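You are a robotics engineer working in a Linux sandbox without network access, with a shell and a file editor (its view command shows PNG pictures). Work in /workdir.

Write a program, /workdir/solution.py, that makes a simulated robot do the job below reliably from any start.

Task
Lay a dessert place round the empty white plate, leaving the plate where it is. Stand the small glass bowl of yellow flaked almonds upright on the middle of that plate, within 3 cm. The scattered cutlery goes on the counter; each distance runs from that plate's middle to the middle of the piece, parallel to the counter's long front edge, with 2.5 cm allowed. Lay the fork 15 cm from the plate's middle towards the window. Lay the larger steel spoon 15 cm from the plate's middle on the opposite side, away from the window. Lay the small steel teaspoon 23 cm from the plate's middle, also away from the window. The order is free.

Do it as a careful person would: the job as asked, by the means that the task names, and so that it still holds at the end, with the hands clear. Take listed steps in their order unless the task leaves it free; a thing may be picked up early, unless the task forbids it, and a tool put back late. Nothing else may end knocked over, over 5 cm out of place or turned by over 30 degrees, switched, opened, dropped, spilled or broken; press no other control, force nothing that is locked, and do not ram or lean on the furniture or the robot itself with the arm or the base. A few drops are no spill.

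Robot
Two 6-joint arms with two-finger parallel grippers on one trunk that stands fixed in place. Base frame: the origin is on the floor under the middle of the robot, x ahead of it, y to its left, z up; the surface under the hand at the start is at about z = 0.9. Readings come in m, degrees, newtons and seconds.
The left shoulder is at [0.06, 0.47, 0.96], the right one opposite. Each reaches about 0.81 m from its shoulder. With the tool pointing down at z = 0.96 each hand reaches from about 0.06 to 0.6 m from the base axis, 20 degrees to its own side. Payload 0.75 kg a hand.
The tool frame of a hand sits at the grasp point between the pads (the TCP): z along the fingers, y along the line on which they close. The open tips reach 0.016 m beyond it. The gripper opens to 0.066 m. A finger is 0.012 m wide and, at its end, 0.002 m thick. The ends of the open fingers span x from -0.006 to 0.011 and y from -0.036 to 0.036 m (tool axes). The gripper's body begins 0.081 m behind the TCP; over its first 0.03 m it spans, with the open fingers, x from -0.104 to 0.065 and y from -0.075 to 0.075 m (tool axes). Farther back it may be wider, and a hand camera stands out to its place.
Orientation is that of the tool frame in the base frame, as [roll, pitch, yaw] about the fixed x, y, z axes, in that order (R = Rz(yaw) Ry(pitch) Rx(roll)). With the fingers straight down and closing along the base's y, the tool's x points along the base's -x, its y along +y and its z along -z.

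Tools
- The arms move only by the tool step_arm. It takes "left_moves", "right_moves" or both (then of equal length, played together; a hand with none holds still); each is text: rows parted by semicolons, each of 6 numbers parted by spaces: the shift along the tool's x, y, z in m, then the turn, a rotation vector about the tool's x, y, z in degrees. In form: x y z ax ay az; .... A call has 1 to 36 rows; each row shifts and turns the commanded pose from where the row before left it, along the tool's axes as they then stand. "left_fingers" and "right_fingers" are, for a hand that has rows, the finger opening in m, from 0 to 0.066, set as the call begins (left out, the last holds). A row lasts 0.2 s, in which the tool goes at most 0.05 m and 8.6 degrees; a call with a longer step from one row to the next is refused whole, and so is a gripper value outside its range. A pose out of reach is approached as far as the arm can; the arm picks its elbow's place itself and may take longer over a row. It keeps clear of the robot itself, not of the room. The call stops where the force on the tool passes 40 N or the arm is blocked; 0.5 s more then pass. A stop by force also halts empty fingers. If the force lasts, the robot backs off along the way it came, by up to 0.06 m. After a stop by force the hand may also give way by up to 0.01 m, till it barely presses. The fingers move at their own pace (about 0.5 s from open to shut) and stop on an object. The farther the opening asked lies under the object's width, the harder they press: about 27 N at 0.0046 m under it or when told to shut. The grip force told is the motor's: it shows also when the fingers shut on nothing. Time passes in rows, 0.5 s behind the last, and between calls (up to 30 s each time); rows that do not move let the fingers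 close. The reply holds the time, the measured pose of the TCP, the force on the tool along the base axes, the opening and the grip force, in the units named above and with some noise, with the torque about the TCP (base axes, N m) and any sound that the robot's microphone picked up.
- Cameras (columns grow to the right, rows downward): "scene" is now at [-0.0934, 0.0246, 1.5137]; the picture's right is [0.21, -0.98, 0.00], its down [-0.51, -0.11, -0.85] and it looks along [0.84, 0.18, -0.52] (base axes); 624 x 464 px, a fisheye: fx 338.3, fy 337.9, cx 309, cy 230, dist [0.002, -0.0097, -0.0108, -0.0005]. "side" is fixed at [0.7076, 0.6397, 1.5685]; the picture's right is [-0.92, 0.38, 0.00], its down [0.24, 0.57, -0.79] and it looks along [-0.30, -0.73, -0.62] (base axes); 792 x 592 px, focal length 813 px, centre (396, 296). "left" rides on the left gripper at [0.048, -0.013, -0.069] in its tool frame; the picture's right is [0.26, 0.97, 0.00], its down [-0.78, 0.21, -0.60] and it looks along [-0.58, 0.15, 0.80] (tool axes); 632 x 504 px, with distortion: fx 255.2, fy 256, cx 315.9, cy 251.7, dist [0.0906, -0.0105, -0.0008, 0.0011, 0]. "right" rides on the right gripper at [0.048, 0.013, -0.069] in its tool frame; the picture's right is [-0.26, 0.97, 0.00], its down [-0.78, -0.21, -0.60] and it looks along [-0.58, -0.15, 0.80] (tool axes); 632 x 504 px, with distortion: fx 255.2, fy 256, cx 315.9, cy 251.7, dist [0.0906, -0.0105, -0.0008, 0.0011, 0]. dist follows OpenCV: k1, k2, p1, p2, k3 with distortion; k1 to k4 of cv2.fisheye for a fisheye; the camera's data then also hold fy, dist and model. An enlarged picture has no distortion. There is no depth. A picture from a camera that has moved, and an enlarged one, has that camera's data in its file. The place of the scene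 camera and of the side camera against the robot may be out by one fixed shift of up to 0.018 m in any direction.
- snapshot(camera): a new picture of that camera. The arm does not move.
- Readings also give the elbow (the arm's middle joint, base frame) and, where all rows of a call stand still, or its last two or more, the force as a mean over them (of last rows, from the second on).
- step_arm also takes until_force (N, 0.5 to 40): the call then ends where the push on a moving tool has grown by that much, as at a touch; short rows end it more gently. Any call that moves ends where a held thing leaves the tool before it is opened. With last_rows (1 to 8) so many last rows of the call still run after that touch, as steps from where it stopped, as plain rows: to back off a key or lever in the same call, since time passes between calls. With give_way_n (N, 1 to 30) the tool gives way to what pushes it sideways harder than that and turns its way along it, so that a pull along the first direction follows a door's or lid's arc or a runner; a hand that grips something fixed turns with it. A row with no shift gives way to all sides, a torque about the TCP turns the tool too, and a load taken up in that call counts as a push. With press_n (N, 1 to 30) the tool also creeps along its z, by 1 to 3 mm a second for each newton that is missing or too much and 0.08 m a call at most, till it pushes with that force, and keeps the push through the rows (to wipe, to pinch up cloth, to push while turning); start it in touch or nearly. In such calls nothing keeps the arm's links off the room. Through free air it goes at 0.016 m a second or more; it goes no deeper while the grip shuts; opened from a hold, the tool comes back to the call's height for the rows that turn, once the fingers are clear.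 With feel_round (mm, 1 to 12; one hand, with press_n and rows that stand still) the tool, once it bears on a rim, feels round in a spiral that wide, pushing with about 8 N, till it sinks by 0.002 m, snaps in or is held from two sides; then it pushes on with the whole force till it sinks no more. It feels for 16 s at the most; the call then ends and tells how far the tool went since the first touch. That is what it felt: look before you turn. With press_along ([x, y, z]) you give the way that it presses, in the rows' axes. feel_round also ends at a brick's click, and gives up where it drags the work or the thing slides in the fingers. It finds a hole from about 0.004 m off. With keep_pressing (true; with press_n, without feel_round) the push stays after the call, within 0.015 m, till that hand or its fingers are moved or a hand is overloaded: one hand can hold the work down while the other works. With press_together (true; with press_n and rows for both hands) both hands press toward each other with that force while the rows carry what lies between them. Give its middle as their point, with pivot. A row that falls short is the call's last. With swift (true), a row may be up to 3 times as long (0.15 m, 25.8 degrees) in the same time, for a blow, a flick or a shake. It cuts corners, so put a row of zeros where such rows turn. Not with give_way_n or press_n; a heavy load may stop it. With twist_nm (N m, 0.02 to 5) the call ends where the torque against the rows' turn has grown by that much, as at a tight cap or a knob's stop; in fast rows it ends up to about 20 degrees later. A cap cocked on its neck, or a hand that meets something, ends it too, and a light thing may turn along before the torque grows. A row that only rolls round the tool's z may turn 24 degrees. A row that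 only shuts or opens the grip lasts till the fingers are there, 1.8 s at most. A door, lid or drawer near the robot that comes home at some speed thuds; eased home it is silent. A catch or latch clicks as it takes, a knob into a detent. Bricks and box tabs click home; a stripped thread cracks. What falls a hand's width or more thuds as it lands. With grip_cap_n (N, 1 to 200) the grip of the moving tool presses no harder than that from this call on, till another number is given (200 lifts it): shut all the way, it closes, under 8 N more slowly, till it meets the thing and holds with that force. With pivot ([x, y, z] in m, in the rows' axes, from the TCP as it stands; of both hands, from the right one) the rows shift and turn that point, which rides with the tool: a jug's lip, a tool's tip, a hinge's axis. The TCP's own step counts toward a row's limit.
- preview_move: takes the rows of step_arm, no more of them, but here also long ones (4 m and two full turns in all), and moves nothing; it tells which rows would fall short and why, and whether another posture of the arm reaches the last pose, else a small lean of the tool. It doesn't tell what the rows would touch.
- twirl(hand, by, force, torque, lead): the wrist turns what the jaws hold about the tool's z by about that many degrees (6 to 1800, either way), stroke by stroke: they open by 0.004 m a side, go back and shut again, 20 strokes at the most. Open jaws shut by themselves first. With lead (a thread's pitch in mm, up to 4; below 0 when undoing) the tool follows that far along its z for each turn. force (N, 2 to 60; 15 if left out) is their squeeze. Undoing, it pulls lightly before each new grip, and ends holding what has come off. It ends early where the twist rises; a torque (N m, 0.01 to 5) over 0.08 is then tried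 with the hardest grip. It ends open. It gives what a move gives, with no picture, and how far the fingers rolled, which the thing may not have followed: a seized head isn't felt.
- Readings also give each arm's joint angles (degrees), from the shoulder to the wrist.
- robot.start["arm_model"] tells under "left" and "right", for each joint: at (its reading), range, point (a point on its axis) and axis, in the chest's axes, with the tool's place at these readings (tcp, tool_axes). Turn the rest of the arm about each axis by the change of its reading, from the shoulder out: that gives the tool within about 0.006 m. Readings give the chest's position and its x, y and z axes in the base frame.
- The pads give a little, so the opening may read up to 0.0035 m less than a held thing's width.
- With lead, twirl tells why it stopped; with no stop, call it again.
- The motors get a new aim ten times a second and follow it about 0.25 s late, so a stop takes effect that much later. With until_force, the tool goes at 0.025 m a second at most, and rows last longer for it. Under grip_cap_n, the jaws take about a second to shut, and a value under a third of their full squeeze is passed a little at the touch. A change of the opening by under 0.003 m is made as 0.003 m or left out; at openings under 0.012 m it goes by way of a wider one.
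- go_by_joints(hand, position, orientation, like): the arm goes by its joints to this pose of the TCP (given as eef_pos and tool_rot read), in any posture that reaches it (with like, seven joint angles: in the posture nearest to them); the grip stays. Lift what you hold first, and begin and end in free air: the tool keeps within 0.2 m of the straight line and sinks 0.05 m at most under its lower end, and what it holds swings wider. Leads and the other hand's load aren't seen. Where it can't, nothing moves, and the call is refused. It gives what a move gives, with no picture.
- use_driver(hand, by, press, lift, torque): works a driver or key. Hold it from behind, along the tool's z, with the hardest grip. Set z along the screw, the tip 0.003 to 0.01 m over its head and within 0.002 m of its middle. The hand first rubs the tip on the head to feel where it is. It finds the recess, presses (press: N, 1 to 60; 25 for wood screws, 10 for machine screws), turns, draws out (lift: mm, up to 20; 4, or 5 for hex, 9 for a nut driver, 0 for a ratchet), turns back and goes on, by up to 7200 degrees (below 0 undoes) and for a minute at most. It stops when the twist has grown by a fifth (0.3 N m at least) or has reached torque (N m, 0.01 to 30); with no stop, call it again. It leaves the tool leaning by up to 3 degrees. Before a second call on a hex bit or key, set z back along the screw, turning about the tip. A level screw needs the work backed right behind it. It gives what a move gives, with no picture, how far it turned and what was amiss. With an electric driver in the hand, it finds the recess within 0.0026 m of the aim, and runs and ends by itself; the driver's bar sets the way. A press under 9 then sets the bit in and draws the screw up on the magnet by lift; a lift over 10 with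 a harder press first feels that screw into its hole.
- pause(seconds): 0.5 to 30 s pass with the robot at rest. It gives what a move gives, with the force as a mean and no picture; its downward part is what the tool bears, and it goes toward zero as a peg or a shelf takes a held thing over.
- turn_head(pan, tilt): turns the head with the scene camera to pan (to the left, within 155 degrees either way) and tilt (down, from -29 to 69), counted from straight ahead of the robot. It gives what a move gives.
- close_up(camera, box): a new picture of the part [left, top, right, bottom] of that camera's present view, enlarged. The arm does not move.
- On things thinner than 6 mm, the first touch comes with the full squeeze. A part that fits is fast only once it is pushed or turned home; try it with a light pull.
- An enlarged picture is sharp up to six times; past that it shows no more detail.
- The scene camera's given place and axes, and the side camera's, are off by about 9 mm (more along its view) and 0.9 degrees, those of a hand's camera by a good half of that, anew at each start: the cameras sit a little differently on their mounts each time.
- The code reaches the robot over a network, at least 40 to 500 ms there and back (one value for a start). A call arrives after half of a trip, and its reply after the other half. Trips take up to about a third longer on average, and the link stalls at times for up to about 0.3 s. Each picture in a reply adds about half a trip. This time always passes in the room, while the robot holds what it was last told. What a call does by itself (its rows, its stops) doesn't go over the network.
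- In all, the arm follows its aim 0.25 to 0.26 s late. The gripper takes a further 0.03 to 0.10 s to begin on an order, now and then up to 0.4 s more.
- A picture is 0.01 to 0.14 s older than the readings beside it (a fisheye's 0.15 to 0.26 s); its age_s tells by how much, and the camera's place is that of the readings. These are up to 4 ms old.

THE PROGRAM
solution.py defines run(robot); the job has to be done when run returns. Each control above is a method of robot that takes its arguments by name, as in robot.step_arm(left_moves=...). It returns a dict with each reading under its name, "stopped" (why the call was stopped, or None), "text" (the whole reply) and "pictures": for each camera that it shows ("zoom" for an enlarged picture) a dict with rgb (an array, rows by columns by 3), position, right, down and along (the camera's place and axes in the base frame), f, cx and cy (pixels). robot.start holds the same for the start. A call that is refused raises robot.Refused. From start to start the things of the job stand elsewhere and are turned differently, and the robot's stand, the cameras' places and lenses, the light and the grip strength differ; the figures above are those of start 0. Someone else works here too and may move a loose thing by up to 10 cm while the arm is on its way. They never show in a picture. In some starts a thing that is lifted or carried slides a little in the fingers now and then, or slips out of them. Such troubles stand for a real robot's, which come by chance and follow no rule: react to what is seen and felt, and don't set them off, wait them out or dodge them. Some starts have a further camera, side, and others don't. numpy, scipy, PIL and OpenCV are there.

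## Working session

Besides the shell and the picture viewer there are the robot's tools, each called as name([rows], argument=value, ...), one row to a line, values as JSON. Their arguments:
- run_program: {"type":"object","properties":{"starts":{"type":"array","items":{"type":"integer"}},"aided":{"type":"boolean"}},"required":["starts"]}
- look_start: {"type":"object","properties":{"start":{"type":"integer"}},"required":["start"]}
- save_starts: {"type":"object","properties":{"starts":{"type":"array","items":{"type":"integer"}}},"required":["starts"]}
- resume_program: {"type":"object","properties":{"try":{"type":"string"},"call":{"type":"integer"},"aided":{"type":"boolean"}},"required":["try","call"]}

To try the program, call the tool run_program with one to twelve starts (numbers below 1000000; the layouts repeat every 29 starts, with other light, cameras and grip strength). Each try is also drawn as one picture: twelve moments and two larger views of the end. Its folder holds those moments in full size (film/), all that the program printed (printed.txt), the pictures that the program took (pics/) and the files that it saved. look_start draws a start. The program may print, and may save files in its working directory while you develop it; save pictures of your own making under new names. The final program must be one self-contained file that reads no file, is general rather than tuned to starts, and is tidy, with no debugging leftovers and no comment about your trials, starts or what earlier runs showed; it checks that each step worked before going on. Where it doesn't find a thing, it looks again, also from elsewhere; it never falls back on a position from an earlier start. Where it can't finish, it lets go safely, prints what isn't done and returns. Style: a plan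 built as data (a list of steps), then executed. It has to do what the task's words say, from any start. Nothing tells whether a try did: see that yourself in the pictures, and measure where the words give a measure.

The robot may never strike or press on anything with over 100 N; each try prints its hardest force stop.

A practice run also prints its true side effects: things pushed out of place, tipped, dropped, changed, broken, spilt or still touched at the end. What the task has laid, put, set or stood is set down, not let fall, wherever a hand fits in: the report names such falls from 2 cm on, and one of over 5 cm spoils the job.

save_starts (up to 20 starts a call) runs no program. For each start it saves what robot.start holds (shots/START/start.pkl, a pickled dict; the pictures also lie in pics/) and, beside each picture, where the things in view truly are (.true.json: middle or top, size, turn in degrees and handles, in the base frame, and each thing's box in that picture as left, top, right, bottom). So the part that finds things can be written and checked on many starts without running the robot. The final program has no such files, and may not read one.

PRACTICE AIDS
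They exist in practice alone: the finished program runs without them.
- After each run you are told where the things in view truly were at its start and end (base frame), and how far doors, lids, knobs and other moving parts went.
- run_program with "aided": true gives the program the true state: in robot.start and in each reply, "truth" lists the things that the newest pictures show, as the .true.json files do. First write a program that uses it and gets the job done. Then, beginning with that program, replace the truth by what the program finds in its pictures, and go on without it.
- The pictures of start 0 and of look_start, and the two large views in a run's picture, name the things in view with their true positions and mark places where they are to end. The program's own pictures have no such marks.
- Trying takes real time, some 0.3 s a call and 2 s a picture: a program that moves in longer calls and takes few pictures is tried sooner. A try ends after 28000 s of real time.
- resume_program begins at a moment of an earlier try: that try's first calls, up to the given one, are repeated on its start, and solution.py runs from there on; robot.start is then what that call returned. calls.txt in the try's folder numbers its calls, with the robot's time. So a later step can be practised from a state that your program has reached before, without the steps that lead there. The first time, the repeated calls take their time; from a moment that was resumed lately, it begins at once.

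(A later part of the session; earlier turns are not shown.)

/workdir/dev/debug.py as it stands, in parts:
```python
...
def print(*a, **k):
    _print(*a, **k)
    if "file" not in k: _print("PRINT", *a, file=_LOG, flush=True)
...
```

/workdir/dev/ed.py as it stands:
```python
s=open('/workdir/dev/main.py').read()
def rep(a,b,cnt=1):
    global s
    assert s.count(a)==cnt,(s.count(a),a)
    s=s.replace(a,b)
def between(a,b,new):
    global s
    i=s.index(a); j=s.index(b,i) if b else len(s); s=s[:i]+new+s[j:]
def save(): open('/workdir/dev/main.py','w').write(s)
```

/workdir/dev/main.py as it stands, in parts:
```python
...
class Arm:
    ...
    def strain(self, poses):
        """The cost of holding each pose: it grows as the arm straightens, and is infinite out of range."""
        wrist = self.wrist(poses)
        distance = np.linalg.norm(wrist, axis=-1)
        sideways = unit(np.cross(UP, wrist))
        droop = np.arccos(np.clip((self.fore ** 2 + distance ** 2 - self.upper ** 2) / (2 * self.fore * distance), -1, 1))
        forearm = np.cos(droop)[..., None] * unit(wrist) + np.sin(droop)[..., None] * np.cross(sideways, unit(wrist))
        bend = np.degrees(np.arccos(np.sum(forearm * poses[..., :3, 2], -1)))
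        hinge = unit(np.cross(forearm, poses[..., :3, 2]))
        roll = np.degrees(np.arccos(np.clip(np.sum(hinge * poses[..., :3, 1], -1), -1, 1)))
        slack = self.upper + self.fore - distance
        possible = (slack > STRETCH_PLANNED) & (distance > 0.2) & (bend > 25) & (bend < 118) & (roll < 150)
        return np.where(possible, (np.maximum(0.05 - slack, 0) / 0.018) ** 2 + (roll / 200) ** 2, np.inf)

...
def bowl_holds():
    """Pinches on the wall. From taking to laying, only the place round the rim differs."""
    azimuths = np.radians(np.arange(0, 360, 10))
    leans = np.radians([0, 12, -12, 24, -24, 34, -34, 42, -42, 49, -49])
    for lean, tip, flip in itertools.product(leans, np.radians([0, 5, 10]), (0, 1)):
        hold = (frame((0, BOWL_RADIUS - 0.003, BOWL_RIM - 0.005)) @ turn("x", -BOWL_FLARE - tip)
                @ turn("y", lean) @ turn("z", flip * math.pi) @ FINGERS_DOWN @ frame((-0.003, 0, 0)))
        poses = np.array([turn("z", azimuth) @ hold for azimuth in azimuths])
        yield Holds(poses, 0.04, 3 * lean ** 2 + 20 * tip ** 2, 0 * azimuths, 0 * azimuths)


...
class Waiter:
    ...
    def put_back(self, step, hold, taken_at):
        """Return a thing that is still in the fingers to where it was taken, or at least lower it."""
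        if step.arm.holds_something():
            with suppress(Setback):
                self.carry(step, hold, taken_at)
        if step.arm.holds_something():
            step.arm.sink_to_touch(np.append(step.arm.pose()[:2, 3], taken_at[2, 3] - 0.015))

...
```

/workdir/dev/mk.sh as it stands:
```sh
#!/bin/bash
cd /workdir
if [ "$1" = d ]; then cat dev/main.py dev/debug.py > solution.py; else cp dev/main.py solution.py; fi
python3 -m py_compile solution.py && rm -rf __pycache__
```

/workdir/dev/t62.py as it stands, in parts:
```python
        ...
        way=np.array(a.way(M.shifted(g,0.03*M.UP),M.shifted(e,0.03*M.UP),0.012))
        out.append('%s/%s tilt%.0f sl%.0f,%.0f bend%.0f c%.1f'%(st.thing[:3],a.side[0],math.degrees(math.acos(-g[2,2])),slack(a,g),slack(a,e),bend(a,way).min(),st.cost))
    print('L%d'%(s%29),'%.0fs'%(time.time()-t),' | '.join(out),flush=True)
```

```bash
cd /workdir/dev; sed -i 's/math.acos(-g\[2,2\])/math.acos(min(1,-g[2,2]))/' t62.py; (OMP_NUM_THREADS=1 python t62.py main_027 > t62a.txt &) ; OMP_NUM_THREADS=1 python t62.py main > t62b.txt; sleep 5; cat t62a.txt; echo; python - <<'E'
import re
a=open('t62a.txt').read().splitlines(); b=open('t62b.txt').read().splitlines()
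for x,y in zip(a,b):
    if re.sub(r' \d+s','',x)!=re.sub(r' \d+s','',y): print(y)
E
```

```text
L10 9s for/l tilt0 sl195,59 bend70 c0.0 | tea/r tilt10 sl92,66 bend75 c0.2 | bow/r tilt35 sl60,34 bend51 c2.6 | spo/r tilt31 sl297,102 bend33 c7.8
L11 0s bow/r tilt31 sl44,65 bend58 c0.9 | for/l tilt18 sl259,57 bend54 c0.3 | spo/r tilt0 sl84,54 bend81 c0.0 | tea/r tilt0 sl252,87 bend67 c0.1
L12 10s bow/r tilt39 sl42,158 bend34 c1.5 | bow/l tilt16 sl55,64 bend76 c0.1 | for/l tilt0 sl215,111 bend69 c0.0 | spo/l tilt10 sl48,50 bend71 c1.3 | tea/r tilt0 sl142,75 bend74 c0.4 | tea/l tilt36 sl49,43 bend48 c1.2
L13 8s for/l tilt0 sl177,89 bend71 c0.0 | tea/r tilt10 sl214,61 bend61 c0.1 | bow/r tilt42 sl68,33 bend44 c2.6 | spo/r tilt25 sl242,60 bend44 c5.2
L14 8s for/l tilt0 sl145,61 bend74 c0.0 | bow/r tilt21 sl50,51 bend62 c0.4 | bow/l tilt16 sl98,49 bend79 c0.1 | tea/r tilt18 sl209,58 bend54 c0.3 | spo/r tilt18 sl170,58 bend54 c7.3
L15 1s bow/r tilt31 sl42,203 bend43 c1.0 | bow/l tilt39 sl39,107 bend39 c1.6 | for/l tilt0 sl184,60 bend71 c0.0 | spo/r tilt31 sl218,43 bend36 c1.6 | tea/r tilt18 sl238,46 bend58 c0.6
L16 0s bow/r tilt31 sl41,136 bend49 c1.0 | bow/l tilt16 sl51,51 bend81 c0.0 | for/l tilt0 sl233,75 bend68 c0.1 | spo/r tilt25 sl163,50 bend50 c0.7 | tea/r tilt10 sl280,45 bend63 c0.3
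L17 1s for/l tilt18 sl104,58 bend61 c0.2 | bow/r tilt21 sl47,62 bend70 c0.4 | bow/l tilt31 sl59,49 bend58 c0.7 | spo/r tilt36 sl315,46 bend32 c1.2 | tea/r tilt25 sl312,50 bend44 c0.5
L18 2s for/l tilt10 sl240,60 bend58 c0.1 | spo/r tilt25 sl295,50 bend41 c0.5 | tea/r tilt10 sl166,52 bend64 c0.1 | bow/r tilt42 sl67,40 bend46 c2.1
L19 0s bow/r tilt37 sl54,46 bend49 c1.2 | bow/l tilt21 sl152,47 bend69 c0.4 | for/l tilt10 sl110,52 bend68 c0.1 | spo/r tilt31 sl329,45 bend36 c1.0 | tea/r tilt18 sl177,54 bend60 c0.5
L20 0s bow/r tilt31 sl51,46 bend58 c0.8 | for/l tilt31 sl297,48 bend36 c0.9 | spo/r tilt18 sl250,61 bend49 c0.2 | tea/r tilt10 sl129,66 bend68 c0.1
L21 10s for/l tilt10 sl212,72 bend59 c0.1 | tea/r tilt10 sl166,56 bend66 c0.2 | bow/r tilt42 sl60,42 bend43 c2.7 | spo/r tilt10 sl205,58 bend59 c7.8
L22 0s bow/r tilt31 sl44,54 bend59 c0.9 | for/l tilt18 sl190,48 bend52 c0.3 | spo/r tilt10 sl243,73 bend58 c0.1 | tea/r tilt0 sl158,75 bend73 c0.1
L23 1s for/l tilt0 sl216,55 bend69 c0.0 | bow/r tilt24 sl45,53 bend57 c0.5 | bow/l tilt16 sl98,53 bend77 c0.1 | spo/r tilt25 sl259,51 bend41 c0.6 | tea/r tilt10 sl292,44 bend62 c0.4
L24 0s bow/r tilt24 sl53,48 bend64 c0.5 | for/l tilt25 sl206,42 bend45 c0.9 | spo/r tilt10 sl240,52 bend58 c0.1 | tea/r tilt0 sl279,50 bend66 c0.0
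L25 11s bow/r tilt21 sl49,66 bend69 c0.3 | bow/l tilt24 sl55,48 bend66 c0.4 | for/l tilt10 sl210,47 bend60 c0.1 | tea/r tilt25 sl218,53 bend55 c0.6 | spo/r tilt18 sl242,47 bend50 c5.8
L26 0s bow/r tilt24 sl49,50 bend64 c0.4 | for/l tilt25 sl148,45 bend49 c0.7 | spo/r tilt10 sl245,70 bend60 c0.1 | tea/r tilt0 sl132,66 bend76 c0.0
L27 9s for/l tilt10 sl236,75 bend58 c0.1 | tea/r tilt10 sl74,56 bend78 c0.2 | bow/r tilt42 sl59,40 bend43 c2.1 | spo/r tilt25 sl303,68 bend44 c2.5
L28 0s bow/r tilt24 sl43,98 bend56 c0.6 | bow/l tilt16 sl51,47 bend78 c0.1 | for/l tilt10 sl226,77 bend60 c0.1 | spo/r tilt36 sl205,41 bend37 c1.4 | tea/r tilt18 sl287,46 bend57 c0.6
L0 0s bow/r tilt31 sl44,195 bend45 c0.9 | bow/l tilt24 sl49,48 bend64 c0.4 | for/l tilt0 sl230,58 bend68 c0.0 | spo/r tilt25 sl153,42 bend46 c0.8 | tea/r tilt10 sl273,50 bend63 c0.4
L1 10s for/l tilt0 sl195,48 bend70 c0.0 | bow/r tilt31 sl41,89 bend55 c1.0 | bow/l tilt16 sl52,49 bend78 c0.1 | tea/r tilt18 sl118,44 bend66 c0.4 | spo/r tilt31 sl289,56 bend36 c6.4
L2 0s bow/r tilt39 sl38,171 bend31 c1.7 | bow/l tilt31 sl138,48 bend47 c0.7 | for/l tilt18 sl202,60 bend54 c0.3 | spo/r tilt36 sl287,51 bend34 c1.2 | tea/r tilt18 sl148,47 bend64 c0.5
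L3 14s for/l tilt0 sl231,97 bend68 c0.1 | spo/l tilt10 sl54,45 bend72 c1.3 | tea/r tilt0 sl89,75 bend81 c0.4 | tea/l tilt36 sl49,44 bend48 c1.2 | bow/r tilt42 sl31,53 bend39 c2.9 | bow/l tilt16 sl130,52 bend78 c0.0
L4 14s bow/r tilt24 sl43,89 bend67 c0.6 | bow/l tilt20 sl52,48 bend71 c0.2 | for/l tilt10 sl192,66 bend61 c0.1 | tea/r tilt31 sl311,49 bend48 c1.6 | spo/r tilt36 sl216,37 bend35 c3.9
L5 0s bow/r tilt31 sl45,199 bend43 c0.8 | bow/l tilt16 sl53,49 bend78 c0.1 | for/l tilt0 sl163,102 bend72 c0.0 | spo/r tilt25 sl131,54 bend54 c0.7 | tea/r tilt10 sl193,52 bend65 c0.2
L6 1s bow/r tilt21 sl48,69 bend70 c0.3 | bow/l tilt31 sl52,50 bend56 c0.7 | for/l tilt18 sl275,68 bend49 c0.3 | spo/r tilt25 sl219,53 bend42 c0.6 | tea/r tilt18 sl107,62 bend68 c0.3
L7 0s bow/r tilt39 sl62,38 bend48 c1.7 | for/l tilt10 sl59,61 bend74 c0.1 | spo/r tilt18 sl178,54 bend56 c0.5 | tea/r tilt10 sl202,58 bend63 c0.2
L8 0s bow/r tilt37 sl45,125 bend38 c1.2 | bow/l tilt21 sl54,51 bend71 c0.3 | for/l tilt10 sl238,61 bend61 c0.1 | spo/r tilt36 sl284,50 bend35 c1.2 | tea/r tilt30 sl56,57 bend65 c0.5
L9 1s for/l tilt10 sl108,61 bend69 c0.1 | bow/r tilt21 sl48,64 bend67 c0.3 | bow/l tilt21 sl58,51 bend70 c0.3 | spo/r tilt25 sl282,45 bend42 c0.7 | tea/r tilt18 sl207,57 bend54 c0.3

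L13 8s for/l tilt0 sl177,89 bend71 c0.0 | tea/r tilt10 sl214,61 bend61 c0.1 | bow/r tilt46 sl72,38 bend38 c2.3 | spo/r tilt25 sl242,60 bend44 c5.2
L16 2s for/l tilt0 sl233,75 bend68 c0.1 | spo/r tilt25 sl163,50 bend50 c0.7 | tea/r tilt10 sl280,45 bend63 c0.3 | bow/r tilt52 sl66,39 bend32 c2.8
L18 0s bow/r tilt46 sl89,45 bend33 c1.9 | for/l tilt10 sl240,60 bend58 c0.1 | spo/r tilt25 sl295,50 bend41 c0.5 | tea/r tilt10 sl166,52 bend64 c0.1
L21 10s for/l tilt10 sl212,72 bend59 c0.1 | tea/r tilt10 sl166,56 bend66 c0.2 | bow/r tilt46 sl65,40 bend37 c2.7 | spo/r tilt10 sl205,58 bend59 c7.8
L27 6s bow/r tilt46 sl64,43 bend37 c2.0 | for/l tilt10 sl236,75 bend58 c0.1 | tea/r tilt10 sl74,56 bend78 c0.2 | spo/r tilt25 sl303,68 bend44 c2.5
L3 17s for/l tilt0 sl231,97 bend68 c0.1 | spo/l tilt10 sl54,45 bend72 c1.3 | tea/r tilt0 sl89,75 bend81 c0.4 | tea/l tilt36 sl49,44 bend48 c1.2 | bow/r tilt48 sl45,61 bend29 c2.4 | bow/l tilt16 sl130,52 bend78 c0.0
L6 3s for/l tilt18 sl275,68 bend49 c0.3 | spo/r tilt25 sl219,53 bend42 c0.6 | tea/r tilt18 sl107,62 bend68 c0.3 | bow/r tilt52 sl93,45 bend29 c2.5
```

```bash
cd /workdir/dev; python - <<'E'
from ed import *
rep("3 * lean ** 2 + 20 * tip ** 2","2.4 * math.tan(lean) ** 2 + 20 * tip ** 2")
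rep("(np.maximum(0.05 - slack, 0) / 0.018) ** 2","(np.maximum(0.05 - slack, 0) / 0.014) ** 3")
rep("taken_at[2, 3] - 0.015))","taken_at[2, 3] - 0.005))")
save()
E
cat > cmp62.py <<'E'
import re
a=open('t62a.txt').read().splitlines(); b=open('t62b.txt').read().splitlines()
f=lambda x:re.sub(r' c\d+\.\d','',re.sub(r' \d+s','',x))
for x,y in zip(a,b):
    if f(x)!=f(y): print('-',x); print('+',y)
E
OMP_NUM_THREADS=1 python t62.py main > t62b.txt; python cmp62.py
```

```text
- L10 9s for/l tilt0 sl195,59 bend70 c0.0 | tea/r tilt10 sl92,66 bend75 c0.2 | bow/r tilt35 sl60,34 bend51 c2.6 | spo/r tilt31 sl297,102 bend33 c7.8
+ L10 7s for/l tilt0 sl195,59 bend70 c0.0 | bow/r tilt31 sl44,76 bend47 c0.8 | bow/l tilt16 sl98,52 bend76 c0.1 | tea/r tilt10 sl92,66 bend75 c0.2 | spo/r tilt31 sl297,102 bend33 c7.8
- L13 8s for/l tilt0 sl177,89 bend71 c0.0 | tea/r tilt10 sl214,61 bend61 c0.1 | bow/r tilt42 sl68,33 bend44 c2.6 | spo/r tilt25 sl242,60 bend44 c5.2
+ L13 8s for/l tilt0 sl177,89 bend71 c0.0 | tea/r tilt10 sl214,61 bend61 c0.1 | bow/r tilt48 sl91,44 bend30 c2.7 | spo/r tilt25 sl242,60 bend44 c5.2
- L14 8s for/l tilt0 sl145,61 bend74 c0.0 | bow/r tilt21 sl50,51 bend62 c0.4 | bow/l tilt16 sl98,49 bend79 c0.1 | tea/r tilt18 sl209,58 bend54 c0.3 | spo/r tilt18 sl170,58 bend54 c7.3
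+ L14 9s for/l tilt0 sl145,61 bend74 c0.0 | bow/r tilt24 sl49,53 bend59 c0.3 | bow/l tilt16 sl98,49 bend79 c0.1 | tea/r tilt18 sl209,58 bend54 c0.3 | spo/r tilt18 sl170,58 bend54 c7.3
- L16 0s bow/r tilt31 sl41,136 bend49 c1.0 | bow/l tilt16 sl51,51 bend81 c0.0 | for/l tilt0 sl233,75 bend68 c0.1 | spo/r tilt25 sl163,50 bend50 c0.7 | tea/r tilt10 sl280,45 bend63 c0.3
+ L16 0s bow/r tilt31 sl42,138 bend44 c1.0 | bow/l tilt16 sl51,51 bend81 c0.0 | for/l tilt0 sl233,75 bend68 c0.1 | spo/r tilt25 sl163,50 bend50 c0.7 | tea/r tilt10 sl280,45 bend63 c0.3
- L17 1s for/l tilt18 sl104,58 bend61 c0.2 | bow/r tilt21 sl47,62 bend70 c0.4 | bow/l tilt31 sl59,49 bend58 c0.7 | spo/r tilt36 sl315,46 bend32 c1.2 | tea/r tilt25 sl312,50 bend44 c0.5
+ L17 1s for/l tilt18 sl104,58 bend61 c0.2 | bow/r tilt24 sl48,68 bend61 c0.3 | bow/l tilt31 sl50,47 bend57 c0.7 | spo/r tilt36 sl315,46 bend32 c1.2 | tea/r tilt25 sl312,50 bend44 c0.5
- L18 2s for/l tilt10 sl240,60 bend58 c0.1 | spo/r tilt25 sl295,50 bend41 c0.5 | tea/r tilt10 sl166,52 bend64 c0.1 | bow/r tilt42 sl67,40 bend46 c2.1
+ L18 2s for/l tilt10 sl240,60 bend58 c0.1 | spo/r tilt18 sl272,46 bend49 c0.5 | tea/r tilt10 sl166,52 bend64 c0.1 | bow/r tilt42 sl67,40 bend46 c2.2
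- L19 0s bow/r tilt37 sl54,46 bend49 c1.2 | bow/l tilt21 sl152,47 bend69 c0.4 | for/l tilt10 sl110,52 bend68 c0.1 | spo/r tilt31 sl329,45 bend36 c1.0 | tea/r tilt18 sl177,54 bend60 c0.5
+ L19 1s bow/r tilt35 sl49,48 bend53 c1.2 | bow/l tilt21 sl147,46 bend68 c0.3 | for/l tilt10 sl110,52 bend68 c0.1 | spo/r tilt31 sl329,45 bend36 c1.0 | tea/r tilt18 sl177,54 bend60 c0.5
- L23 1s for/l tilt0 sl216,55 bend69 c0.0 | bow/r tilt24 sl45,53 bend57 c0.5 | bow/l tilt16 sl98,53 bend77 c0.1 | spo/r tilt25 sl259,51 bend41 c0.6 | tea/r tilt10 sl292,44 bend62 c0.4
+ L23 1s for/l tilt0 sl216,55 bend69 c0.0 | bow/r tilt24 sl45,62 bend67 c0.4 | bow/l tilt16 sl98,46 bend78 c0.1 | spo/r tilt25 sl259,51 bend41 c0.6 | tea/r tilt10 sl292,44 bend62 c0.3
- L24 0s bow/r tilt24 sl53,48 bend64 c0.5 | for/l tilt25 sl206,42 bend45 c0.9 | spo/r tilt10 sl240,52 bend58 c0.1 | tea/r tilt0 sl279,50 bend66 c0.0
+ L24 0s bow/r tilt24 sl52,47 bend64 c0.4 | for/l tilt31 sl225,43 bend38 c0.9 | spo/r tilt10 sl240,52 bend58 c0.1 | tea/r tilt0 sl279,50 bend66 c0.0
- L25 11s bow/r tilt21 sl49,66 bend69 c0.3 | bow/l tilt24 sl55,48 bend66 c0.4 | for/l tilt10 sl210,47 bend60 c0.1 | tea/r tilt25 sl218,53 bend55 c0.6 | spo/r tilt18 sl242,47 bend50 c5.8
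+ L25 12s bow/r tilt24 sl48,67 bend66 c0.3 | bow/l tilt24 sl55,48 bend66 c0.4 | for/l tilt10 sl210,47 bend60 c0.1 | tea/r tilt18 sl202,46 bend59 c0.5 | spo/r tilt18 sl242,47 bend50 c5.8
- L27 9s for/l tilt10 sl236,75 bend58 c0.1 | tea/r tilt10 sl74,56 bend78 c0.2 | bow/r tilt42 sl59,40 bend43 c2.1 | spo/r tilt25 sl303,68 bend44 c2.5
+ L27 9s for/l tilt0 sl206,45 bend69 c0.1 | tea/r tilt10 sl74,56 bend78 c0.2 | bow/r tilt42 sl59,40 bend43 c2.2 | spo/r tilt25 sl303,68 bend44 c2.5
- L28 0s bow/r tilt24 sl43,98 bend56 c0.6 | bow/l tilt16 sl51,47 bend78 c0.1 | for/l tilt10 sl226,77 bend60 c0.1 | spo/r tilt36 sl205,41 bend37 c1.4 | tea/r tilt18 sl287,46 bend57 c0.6
+ L28 0s bow/r tilt24 sl43,98 bend56 c0.5 | bow/l tilt16 sl51,47 bend78 c0.1 | for/l tilt0 sl199,45 bend70 c0.1 | spo/r tilt36 sl205,41 bend37 c1.4 | tea/r tilt18 sl287,46 bend57 c0.6
- L0 0s bow/r tilt31 sl44,195 bend45 c0.9 | bow/l tilt24 sl49,48 bend64 c0.4 | for/l tilt0 sl230,58 bend68 c0.0 | spo/r tilt25 sl153,42 bend46 c0.8 | tea/r tilt10 sl273,50 bend63 c0.4
+ L0 1s bow/r tilt31 sl44,195 bend45 c0.8 | bow/l tilt24 sl47,55 bend66 c0.4 | for/l tilt0 sl230,58 bend68 c0.0 | spo/r tilt25 sl153,42 bend46 c0.8 | tea/r tilt10 sl273,50 bend63 c0.4
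- L1 10s for/l tilt0 sl195,48 bend70 c0.0 | bow/r tilt31 sl41,89 bend55 c1.0 | bow/l tilt16 sl52,49 bend78 c0.1 | tea/r tilt18 sl118,44 bend66 c0.4 | spo/r tilt31 sl289,56 bend36 c6.4
+ L1 10s for/l tilt0 sl195,48 bend70 c0.0 | bow/r tilt31 sl41,78 bend48 c1.0 | bow/l tilt16 sl52,49 bend78 c0.1 | tea/r tilt18 sl118,44 bend66 c0.4 | spo/r tilt31 sl289,56 bend36 c6.4
- L2 0s bow/r tilt39 sl38,171 bend31 c1.7 | bow/l tilt31 sl138,48 bend47 c0.7 | for/l tilt18 sl202,60 bend54 c0.3 | spo/r tilt36 sl287,51 bend34 c1.2 | tea/r tilt18 sl148,47 bend64 c0.5
+ L2 0s bow/r tilt42 sl48,175 bend29 c1.8 | bow/l tilt31 sl138,48 bend47 c0.7 | for/l tilt18 sl202,60 bend54 c0.3 | spo/r tilt36 sl287,51 bend34 c1.2 | tea/r tilt18 sl148,47 bend64 c0.5
- L3 14s for/l tilt0 sl231,97 bend68 c0.1 | spo/l tilt10 sl54,45 bend72 c1.3 | tea/r tilt0 sl89,75 bend81 c0.4 | tea/l tilt36 sl49,44 bend48 c1.2 | bow/r tilt42 sl31,53 bend39 c2.9 | bow/l tilt16 sl130,52 bend78 c0.0
+ L3 16s for/l tilt0 sl231,97 bend68 c0.1 | spo/l tilt10 sl54,45 bend72 c1.3 | tea/r tilt0 sl89,75 bend81 c0.4 | tea/l tilt36 sl49,44 bend48 c1.1 | bow/r tilt48 sl45,61 bend29 c2.7 | bow/l tilt16 sl130,52 bend78 c0.0
- L4 14s bow/r tilt24 sl43,89 bend67 c0.6 | bow/l tilt20 sl52,48 bend71 c0.2 | for/l tilt10 sl192,66 bend61 c0.1 | tea/r tilt31 sl311,49 bend48 c1.6 | spo/r tilt36 sl216,37 bend35 c3.9
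+ L4 14s bow/r tilt24 sl44,84 bend59 c0.5 | bow/l tilt20 sl52,48 bend71 c0.2 | for/l tilt10 sl192,66 bend61 c0.1 | tea/r tilt31 sl311,49 bend48 c1.6 | spo/r tilt36 sl216,37 bend35 c4.3
- L6 1s bow/r tilt21 sl48,69 bend70 c0.3 | bow/l tilt31 sl52,50 bend56 c0.7 | for/l tilt18 sl275,68 bend49 c0.3 | spo/r tilt25 sl219,53 bend42 c0.6 | tea/r tilt18 sl107,62 bend68 c0.3
+ L6 1s bow/r tilt21 sl48,69 bend70 c0.3 | bow/l tilt31 sl52,50 bend56 c0.7 | for/l tilt10 sl250,43 bend58 c0.2 | spo/r tilt25 sl219,53 bend42 c0.6 | tea/r tilt18 sl107,62 bend68 c0.3
- L7 0s bow/r tilt39 sl62,38 bend48 c1.7 | for/l tilt10 sl59,61 bend74 c0.1 | spo/r tilt18 sl178,54 bend56 c0.5 | tea/r tilt10 sl202,58 bend63 c0.2
+ L7 0s bow/r tilt42 sl65,49 bend46 c1.8 | for/l tilt10 sl59,61 bend74 c0.1 | spo/r tilt18 sl178,54 bend56 c0.5 | tea/r tilt10 sl202,58 bend63 c0.2
- L8 0s bow/r tilt37 sl45,125 bend38 c1.2 | bow/l tilt21 sl54,51 bend71 c0.3 | for/l tilt10 sl238,61 bend61 c0.1 | spo/r tilt36 sl284,50 bend35 c1.2 | tea/r tilt30 sl56,57 bend65 c0.5
+ L8 0s bow/r tilt35 sl48,98 bend46 c1.2 | bow/l tilt20 sl51,46 bend70 c0.2 | for/l tilt10 sl238,61 bend61 c0.1 | spo/r tilt36 sl284,50 bend35 c1.2 | tea/r tilt30 sl56,57 bend65 c0.5
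- L9 1s for/l tilt10 sl108,61 bend69 c0.1 | bow/r tilt21 sl48,64 bend67 c0.3 | bow/l tilt21 sl58,51 bend70 c0.3 | spo/r tilt25 sl282,45 bend42 c0.7 | tea/r tilt18 sl207,57 bend54 c0.3
+ L9 1s for/l tilt10 sl108,61 bend69 c0.1 | bow/r tilt21 sl48,49 bend71 c0.3 | bow/l tilt24 sl60,48 bend67 c0.3 | spo/r tilt25 sl282,45 bend42 c0.7 | tea/r tilt18 sl207,57 bend54 c0.3
```

```bash
cd /workdir/dev; python - <<'E'
from ed import *
rep("(np.maximum(0.05 - slack, 0) / 0.014) ** 3","(np.maximum(0.055 - slack, 0) / 0.019) ** 3")
save()
E
OMP_NUM_THREADS=1 python t62.py main > t62b.txt; python cmp62.py
```

```text
- L10 9s for/l tilt0 sl195,59 bend70 c0.0 | tea/r tilt10 sl92,66 bend75 c0.2 | bow/r tilt35 sl60,34 bend51 c2.6 | spo/r tilt31 sl297,102 bend33 c7.8
+ L10 6s for/l tilt0 sl195,59 bend70 c0.0 | bow/r tilt31 sl44,76 bend47 c1.0 | bow/l tilt16 sl98,52 bend76 c0.1 | tea/r tilt10 sl92,66 bend75 c0.2 | spo/r tilt31 sl297,102 bend33 c7.8
- L13 8s for/l tilt0 sl177,89 bend71 c0.0 | tea/r tilt10 sl214,61 bend61 c0.1 | bow/r tilt42 sl68,33 bend44 c2.6 | spo/r tilt25 sl242,60 bend44 c5.2
+ L13 8s for/l tilt0 sl177,89 bend71 c0.0 | tea/r tilt10 sl214,61 bend61 c0.1 | bow/r tilt48 sl91,44 bend30 c2.8 | spo/r tilt25 sl242,60 bend44 c5.2
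- L14 8s for/l tilt0 sl145,61 bend74 c0.0 | bow/r tilt21 sl50,51 bend62 c0.4 | bow/l tilt16 sl98,49 bend79 c0.1 | tea/r tilt18 sl209,58 bend54 c0.3 | spo/r tilt18 sl170,58 bend54 c7.3
+ L14 8s for/l tilt0 sl145,61 bend74 c0.0 | bow/r tilt24 sl49,53 bend59 c0.4 | bow/l tilt16 sl98,53 bend77 c0.1 | tea/r tilt18 sl209,58 bend54 c0.3 | spo/r tilt18 sl170,58 bend54 c7.3
- L15 1s bow/r tilt31 sl42,203 bend43 c1.0 | bow/l tilt39 sl39,107 bend39 c1.6 | for/l tilt0 sl184,60 bend71 c0.0 | spo/r tilt31 sl218,43 bend36 c1.6 | tea/r tilt18 sl238,46 bend58 c0.6
+ L15 1s bow/r tilt31 sl42,208 bend40 c1.1 | bow/l tilt42 sl49,110 bend37 c1.8 | for/l tilt0 sl184,60 bend71 c0.0 | spo/r tilt31 sl218,43 bend36 c1.7 | tea/r tilt25 sl251,50 bend56 c0.6
- L16 0s bow/r tilt31 sl41,136 bend49 c1.0 | bow/l tilt16 sl51,51 bend81 c0.0 | for/l tilt0 sl233,75 bend68 c0.1 | spo/r tilt25 sl163,50 bend50 c0.7 | tea/r tilt10 sl280,45 bend63 c0.3
+ L16 0s bow/r tilt31 sl42,138 bend44 c1.1 | bow/l tilt16 sl54,54 bend79 c0.0 | for/l tilt0 sl233,75 bend68 c0.1 | spo/r tilt25 sl163,50 bend50 c0.7 | tea/r tilt10 sl280,45 bend63 c0.4
- L17 1s for/l tilt18 sl104,58 bend61 c0.2 | bow/r tilt21 sl47,62 bend70 c0.4 | bow/l tilt31 sl59,49 bend58 c0.7 | spo/r tilt36 sl315,46 bend32 c1.2 | tea/r tilt25 sl312,50 bend44 c0.5
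+ L17 1s for/l tilt18 sl104,58 bend61 c0.2 | bow/r tilt24 sl52,62 bend65 c0.4 | bow/l tilt31 sl59,49 bend58 c0.7 | spo/r tilt36 sl315,46 bend32 c1.3 | tea/r tilt25 sl312,50 bend44 c0.5
- L19 0s bow/r tilt37 sl54,46 bend49 c1.2 | bow/l tilt21 sl152,47 bend69 c0.4 | for/l tilt10 sl110,52 bend68 c0.1 | spo/r tilt31 sl329,45 bend36 c1.0 | tea/r tilt18 sl177,54 bend60 c0.5
+ L19 1s bow/r tilt35 sl62,48 bend50 c1.2 | bow/l tilt24 sl186,51 bend57 c0.4 | for/l tilt10 sl110,52 bend68 c0.1 | spo/r tilt31 sl329,45 bend36 c1.1 | tea/r tilt18 sl177,54 bend60 c0.5
- L20 0s bow/r tilt31 sl51,46 bend58 c0.8 | for/l tilt31 sl297,48 bend36 c0.9 | spo/r tilt18 sl250,61 bend49 c0.2 | tea/r tilt10 sl129,66 bend68 c0.1
+ L20 0s bow/r tilt31 sl51,51 bend58 c0.7 | for/l tilt31 sl297,48 bend36 c1.0 | spo/r tilt18 sl250,61 bend49 c0.2 | tea/r tilt10 sl129,66 bend68 c0.1
- L23 1s for/l tilt0 sl216,55 bend69 c0.0 | bow/r tilt24 sl45,53 bend57 c0.5 | bow/l tilt16 sl98,53 bend77 c0.1 | spo/r tilt25 sl259,51 bend41 c0.6 | tea/r tilt10 sl292,44 bend62 c0.4
+ L23 1s for/l tilt0 sl216,55 bend69 c0.0 | bow/r tilt24 sl45,53 bend57 c0.5 | bow/l tilt16 sl98,53 bend77 c0.1 | spo/r tilt25 sl259,51 bend41 c0.7 | tea/r tilt10 sl292,58 bend61 c0.4
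- L24 0s bow/r tilt24 sl53,48 bend64 c0.5 | for/l tilt25 sl206,42 bend45 c0.9 | spo/r tilt10 sl240,52 bend58 c0.1 | tea/r tilt0 sl279,50 bend66 c0.0
+ L24 0s bow/r tilt24 sl52,51 bend63 c0.5 | for/l tilt31 sl225,57 bend38 c0.9 | spo/r tilt10 sl240,52 bend58 c0.1 | tea/r tilt0 sl279,50 bend66 c0.1
- L25 11s bow/r tilt21 sl49,66 bend69 c0.3 | bow/l tilt24 sl55,48 bend66 c0.4 | for/l tilt10 sl210,47 bend60 c0.1 | tea/r tilt25 sl218,53 bend55 c0.6 | spo/r tilt18 sl242,47 bend50 c5.8
+ L25 11s bow/r tilt24 sl50,54 bend61 c0.4 | bow/l tilt24 sl67,49 bend67 c0.4 | for/l tilt10 sl210,47 bend60 c0.2 | tea/r tilt25 sl218,53 bend55 c0.6 | spo/r tilt18 sl242,47 bend50 c5.8
- L26 0s bow/r tilt24 sl49,50 bend64 c0.4 | for/l tilt25 sl148,45 bend49 c0.7 | spo/r tilt10 sl245,70 bend60 c0.1 | tea/r tilt0 sl132,66 bend76 c0.0
+ L26 0s bow/r tilt24 sl54,58 bend65 c0.4 | for/l tilt25 sl148,45 bend49 c0.8 | spo/r tilt10 sl245,70 bend60 c0.1 | tea/r tilt0 sl132,66 bend76 c0.0
- L28 0s bow/r tilt24 sl43,98 bend56 c0.6 | bow/l tilt16 sl51,47 bend78 c0.1 | for/l tilt10 sl226,77 bend60 c0.1 | spo/r tilt36 sl205,41 bend37 c1.4 | tea/r tilt18 sl287,46 bend57 c0.6
+ L28 0s bow/r tilt24 sl43,98 bend56 c0.7 | bow/l tilt16 sl54,54 bend75 c0.1 | for/l tilt10 sl226,77 bend60 c0.1 | spo/r tilt36 sl205,41 bend37 c1.6 | tea/r tilt25 sl300,51 bend56 c0.6
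- L0 0s bow/r tilt31 sl44,195 bend45 c0.9 | bow/l tilt24 sl49,48 bend64 c0.4 | for/l tilt0 sl230,58 bend68 c0.0 | spo/r tilt25 sl153,42 bend46 c0.8 | tea/r tilt10 sl273,50 bend63 c0.4
+ L0 1s bow/r tilt31 sl44,195 bend45 c0.9 | bow/l tilt24 sl51,55 bend66 c0.4 | for/l tilt0 sl230,58 bend68 c0.0 | spo/r tilt31 sl174,56 bend37 c0.9 | tea/r tilt18 sl281,58 bend61 c0.5
- L1 10s for/l tilt0 sl195,48 bend70 c0.0 | bow/r tilt31 sl41,89 bend55 c1.0 | bow/l tilt16 sl52,49 bend78 c0.1 | tea/r tilt18 sl118,44 bend66 c0.4 | spo/r tilt31 sl289,56 bend36 c6.4
+ L1 10s for/l tilt0 sl195,48 bend70 c0.1 | bow/r tilt31 sl41,78 bend48 c1.1 | bow/l tilt16 sl55,54 bend76 c0.1 | tea/r tilt18 sl118,59 bend66 c0.5 | spo/r tilt31 sl289,56 bend36 c6.4
- L2 0s bow/r tilt39 sl38,171 bend31 c1.7 | bow/l tilt31 sl138,48 bend47 c0.7 | for/l tilt18 sl202,60 bend54 c0.3 | spo/r tilt36 sl287,51 bend34 c1.2 | tea/r tilt18 sl148,47 bend64 c0.5
+ L2 0s bow/r tilt42 sl48,175 bend29 c1.8 | bow/l tilt31 sl136,50 bend49 c0.7 | for/l tilt18 sl202,60 bend54 c0.3 | spo/r tilt36 sl287,51 bend34 c1.2 | tea/r tilt25 sl162,55 bend59 c0.6
- L3 14s for/l tilt0 sl231,97 bend68 c0.1 | spo/l tilt10 sl54,45 bend72 c1.3 | tea/r tilt0 sl89,75 bend81 c0.4 | tea/l tilt36 sl49,44 bend48 c1.2 | bow/r tilt42 sl31,53 bend39 c2.9 | bow/l tilt16 sl130,52 bend78 c0.0
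+ L3 16s for/l tilt0 sl231,97 bend68 c0.1 | spo/l tilt10 sl54,45 bend72 c1.4 | tea/r tilt0 sl89,75 bend81 c0.4 | tea/l tilt36 sl49,44 bend48 c1.3 | bow/r tilt48 sl45,61 bend29 c2.8 | bow/l tilt16 sl125,60 bend80 c0.0
- L4 14s bow/r tilt24 sl43,89 bend67 c0.6 | bow/l tilt20 sl52,48 bend71 c0.2 | for/l tilt10 sl192,66 bend61 c0.1 | tea/r tilt31 sl311,49 bend48 c1.6 | spo/r tilt36 sl216,37 bend35 c3.9
+ L4 14s bow/r tilt24 sl44,84 bend59 c0.6 | bow/l tilt20 sl52,57 bend70 c0.2 | for/l tilt10 sl192,66 bend61 c0.1 | tea/r tilt31 sl311,49 bend48 c1.7 | spo/r tilt36 sl216,37 bend35 c4.3
- L5 0s bow/r tilt31 sl45,199 bend43 c0.8 | bow/l tilt16 sl53,49 bend78 c0.1 | for/l tilt0 sl163,102 bend72 c0.0 | spo/r tilt25 sl131,54 bend54 c0.7 | tea/r tilt10 sl193,52 bend65 c0.2
+ L5 0s bow/r tilt31 sl45,199 bend43 c0.8 | bow/l tilt16 sl53,65 bend78 c0.1 | for/l tilt0 sl163,102 bend72 c0.0 | spo/r tilt25 sl131,54 bend54 c0.7 | tea/r tilt10 sl193,52 bend65 c0.2
- L7 0s bow/r tilt39 sl62,38 bend48 c1.7 | for/l tilt10 sl59,61 bend74 c0.1 | spo/r tilt18 sl178,54 bend56 c0.5 | tea/r tilt10 sl202,58 bend63 c0.2
+ L7 0s bow/r tilt42 sl65,49 bend46 c1.8 | for/l tilt10 sl59,61 bend74 c0.1 | spo/r tilt18 sl178,54 bend56 c0.5 | tea/r tilt10 sl202,58 bend63 c0.2
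- L8 0s bow/r tilt37 sl45,125 bend38 c1.2 | bow/l tilt21 sl54,51 bend71 c0.3 | for/l tilt10 sl238,61 bend61 c0.1 | spo/r tilt36 sl284,50 bend35 c1.2 | tea/r tilt30 sl56,57 bend65 c0.5
+ L8 0s bow/r tilt35 sl50,112 bend49 c1.2 | bow/l tilt21 sl54,51 bend71 c0.3 | for/l tilt10 sl238,61 bend61 c0.1 | spo/r tilt36 sl284,50 bend35 c1.2 | tea/r tilt30 sl56,57 bend65 c0.5
```

```bash
cd /workdir; dev/mk.sh d
```

```text
(no output)
```

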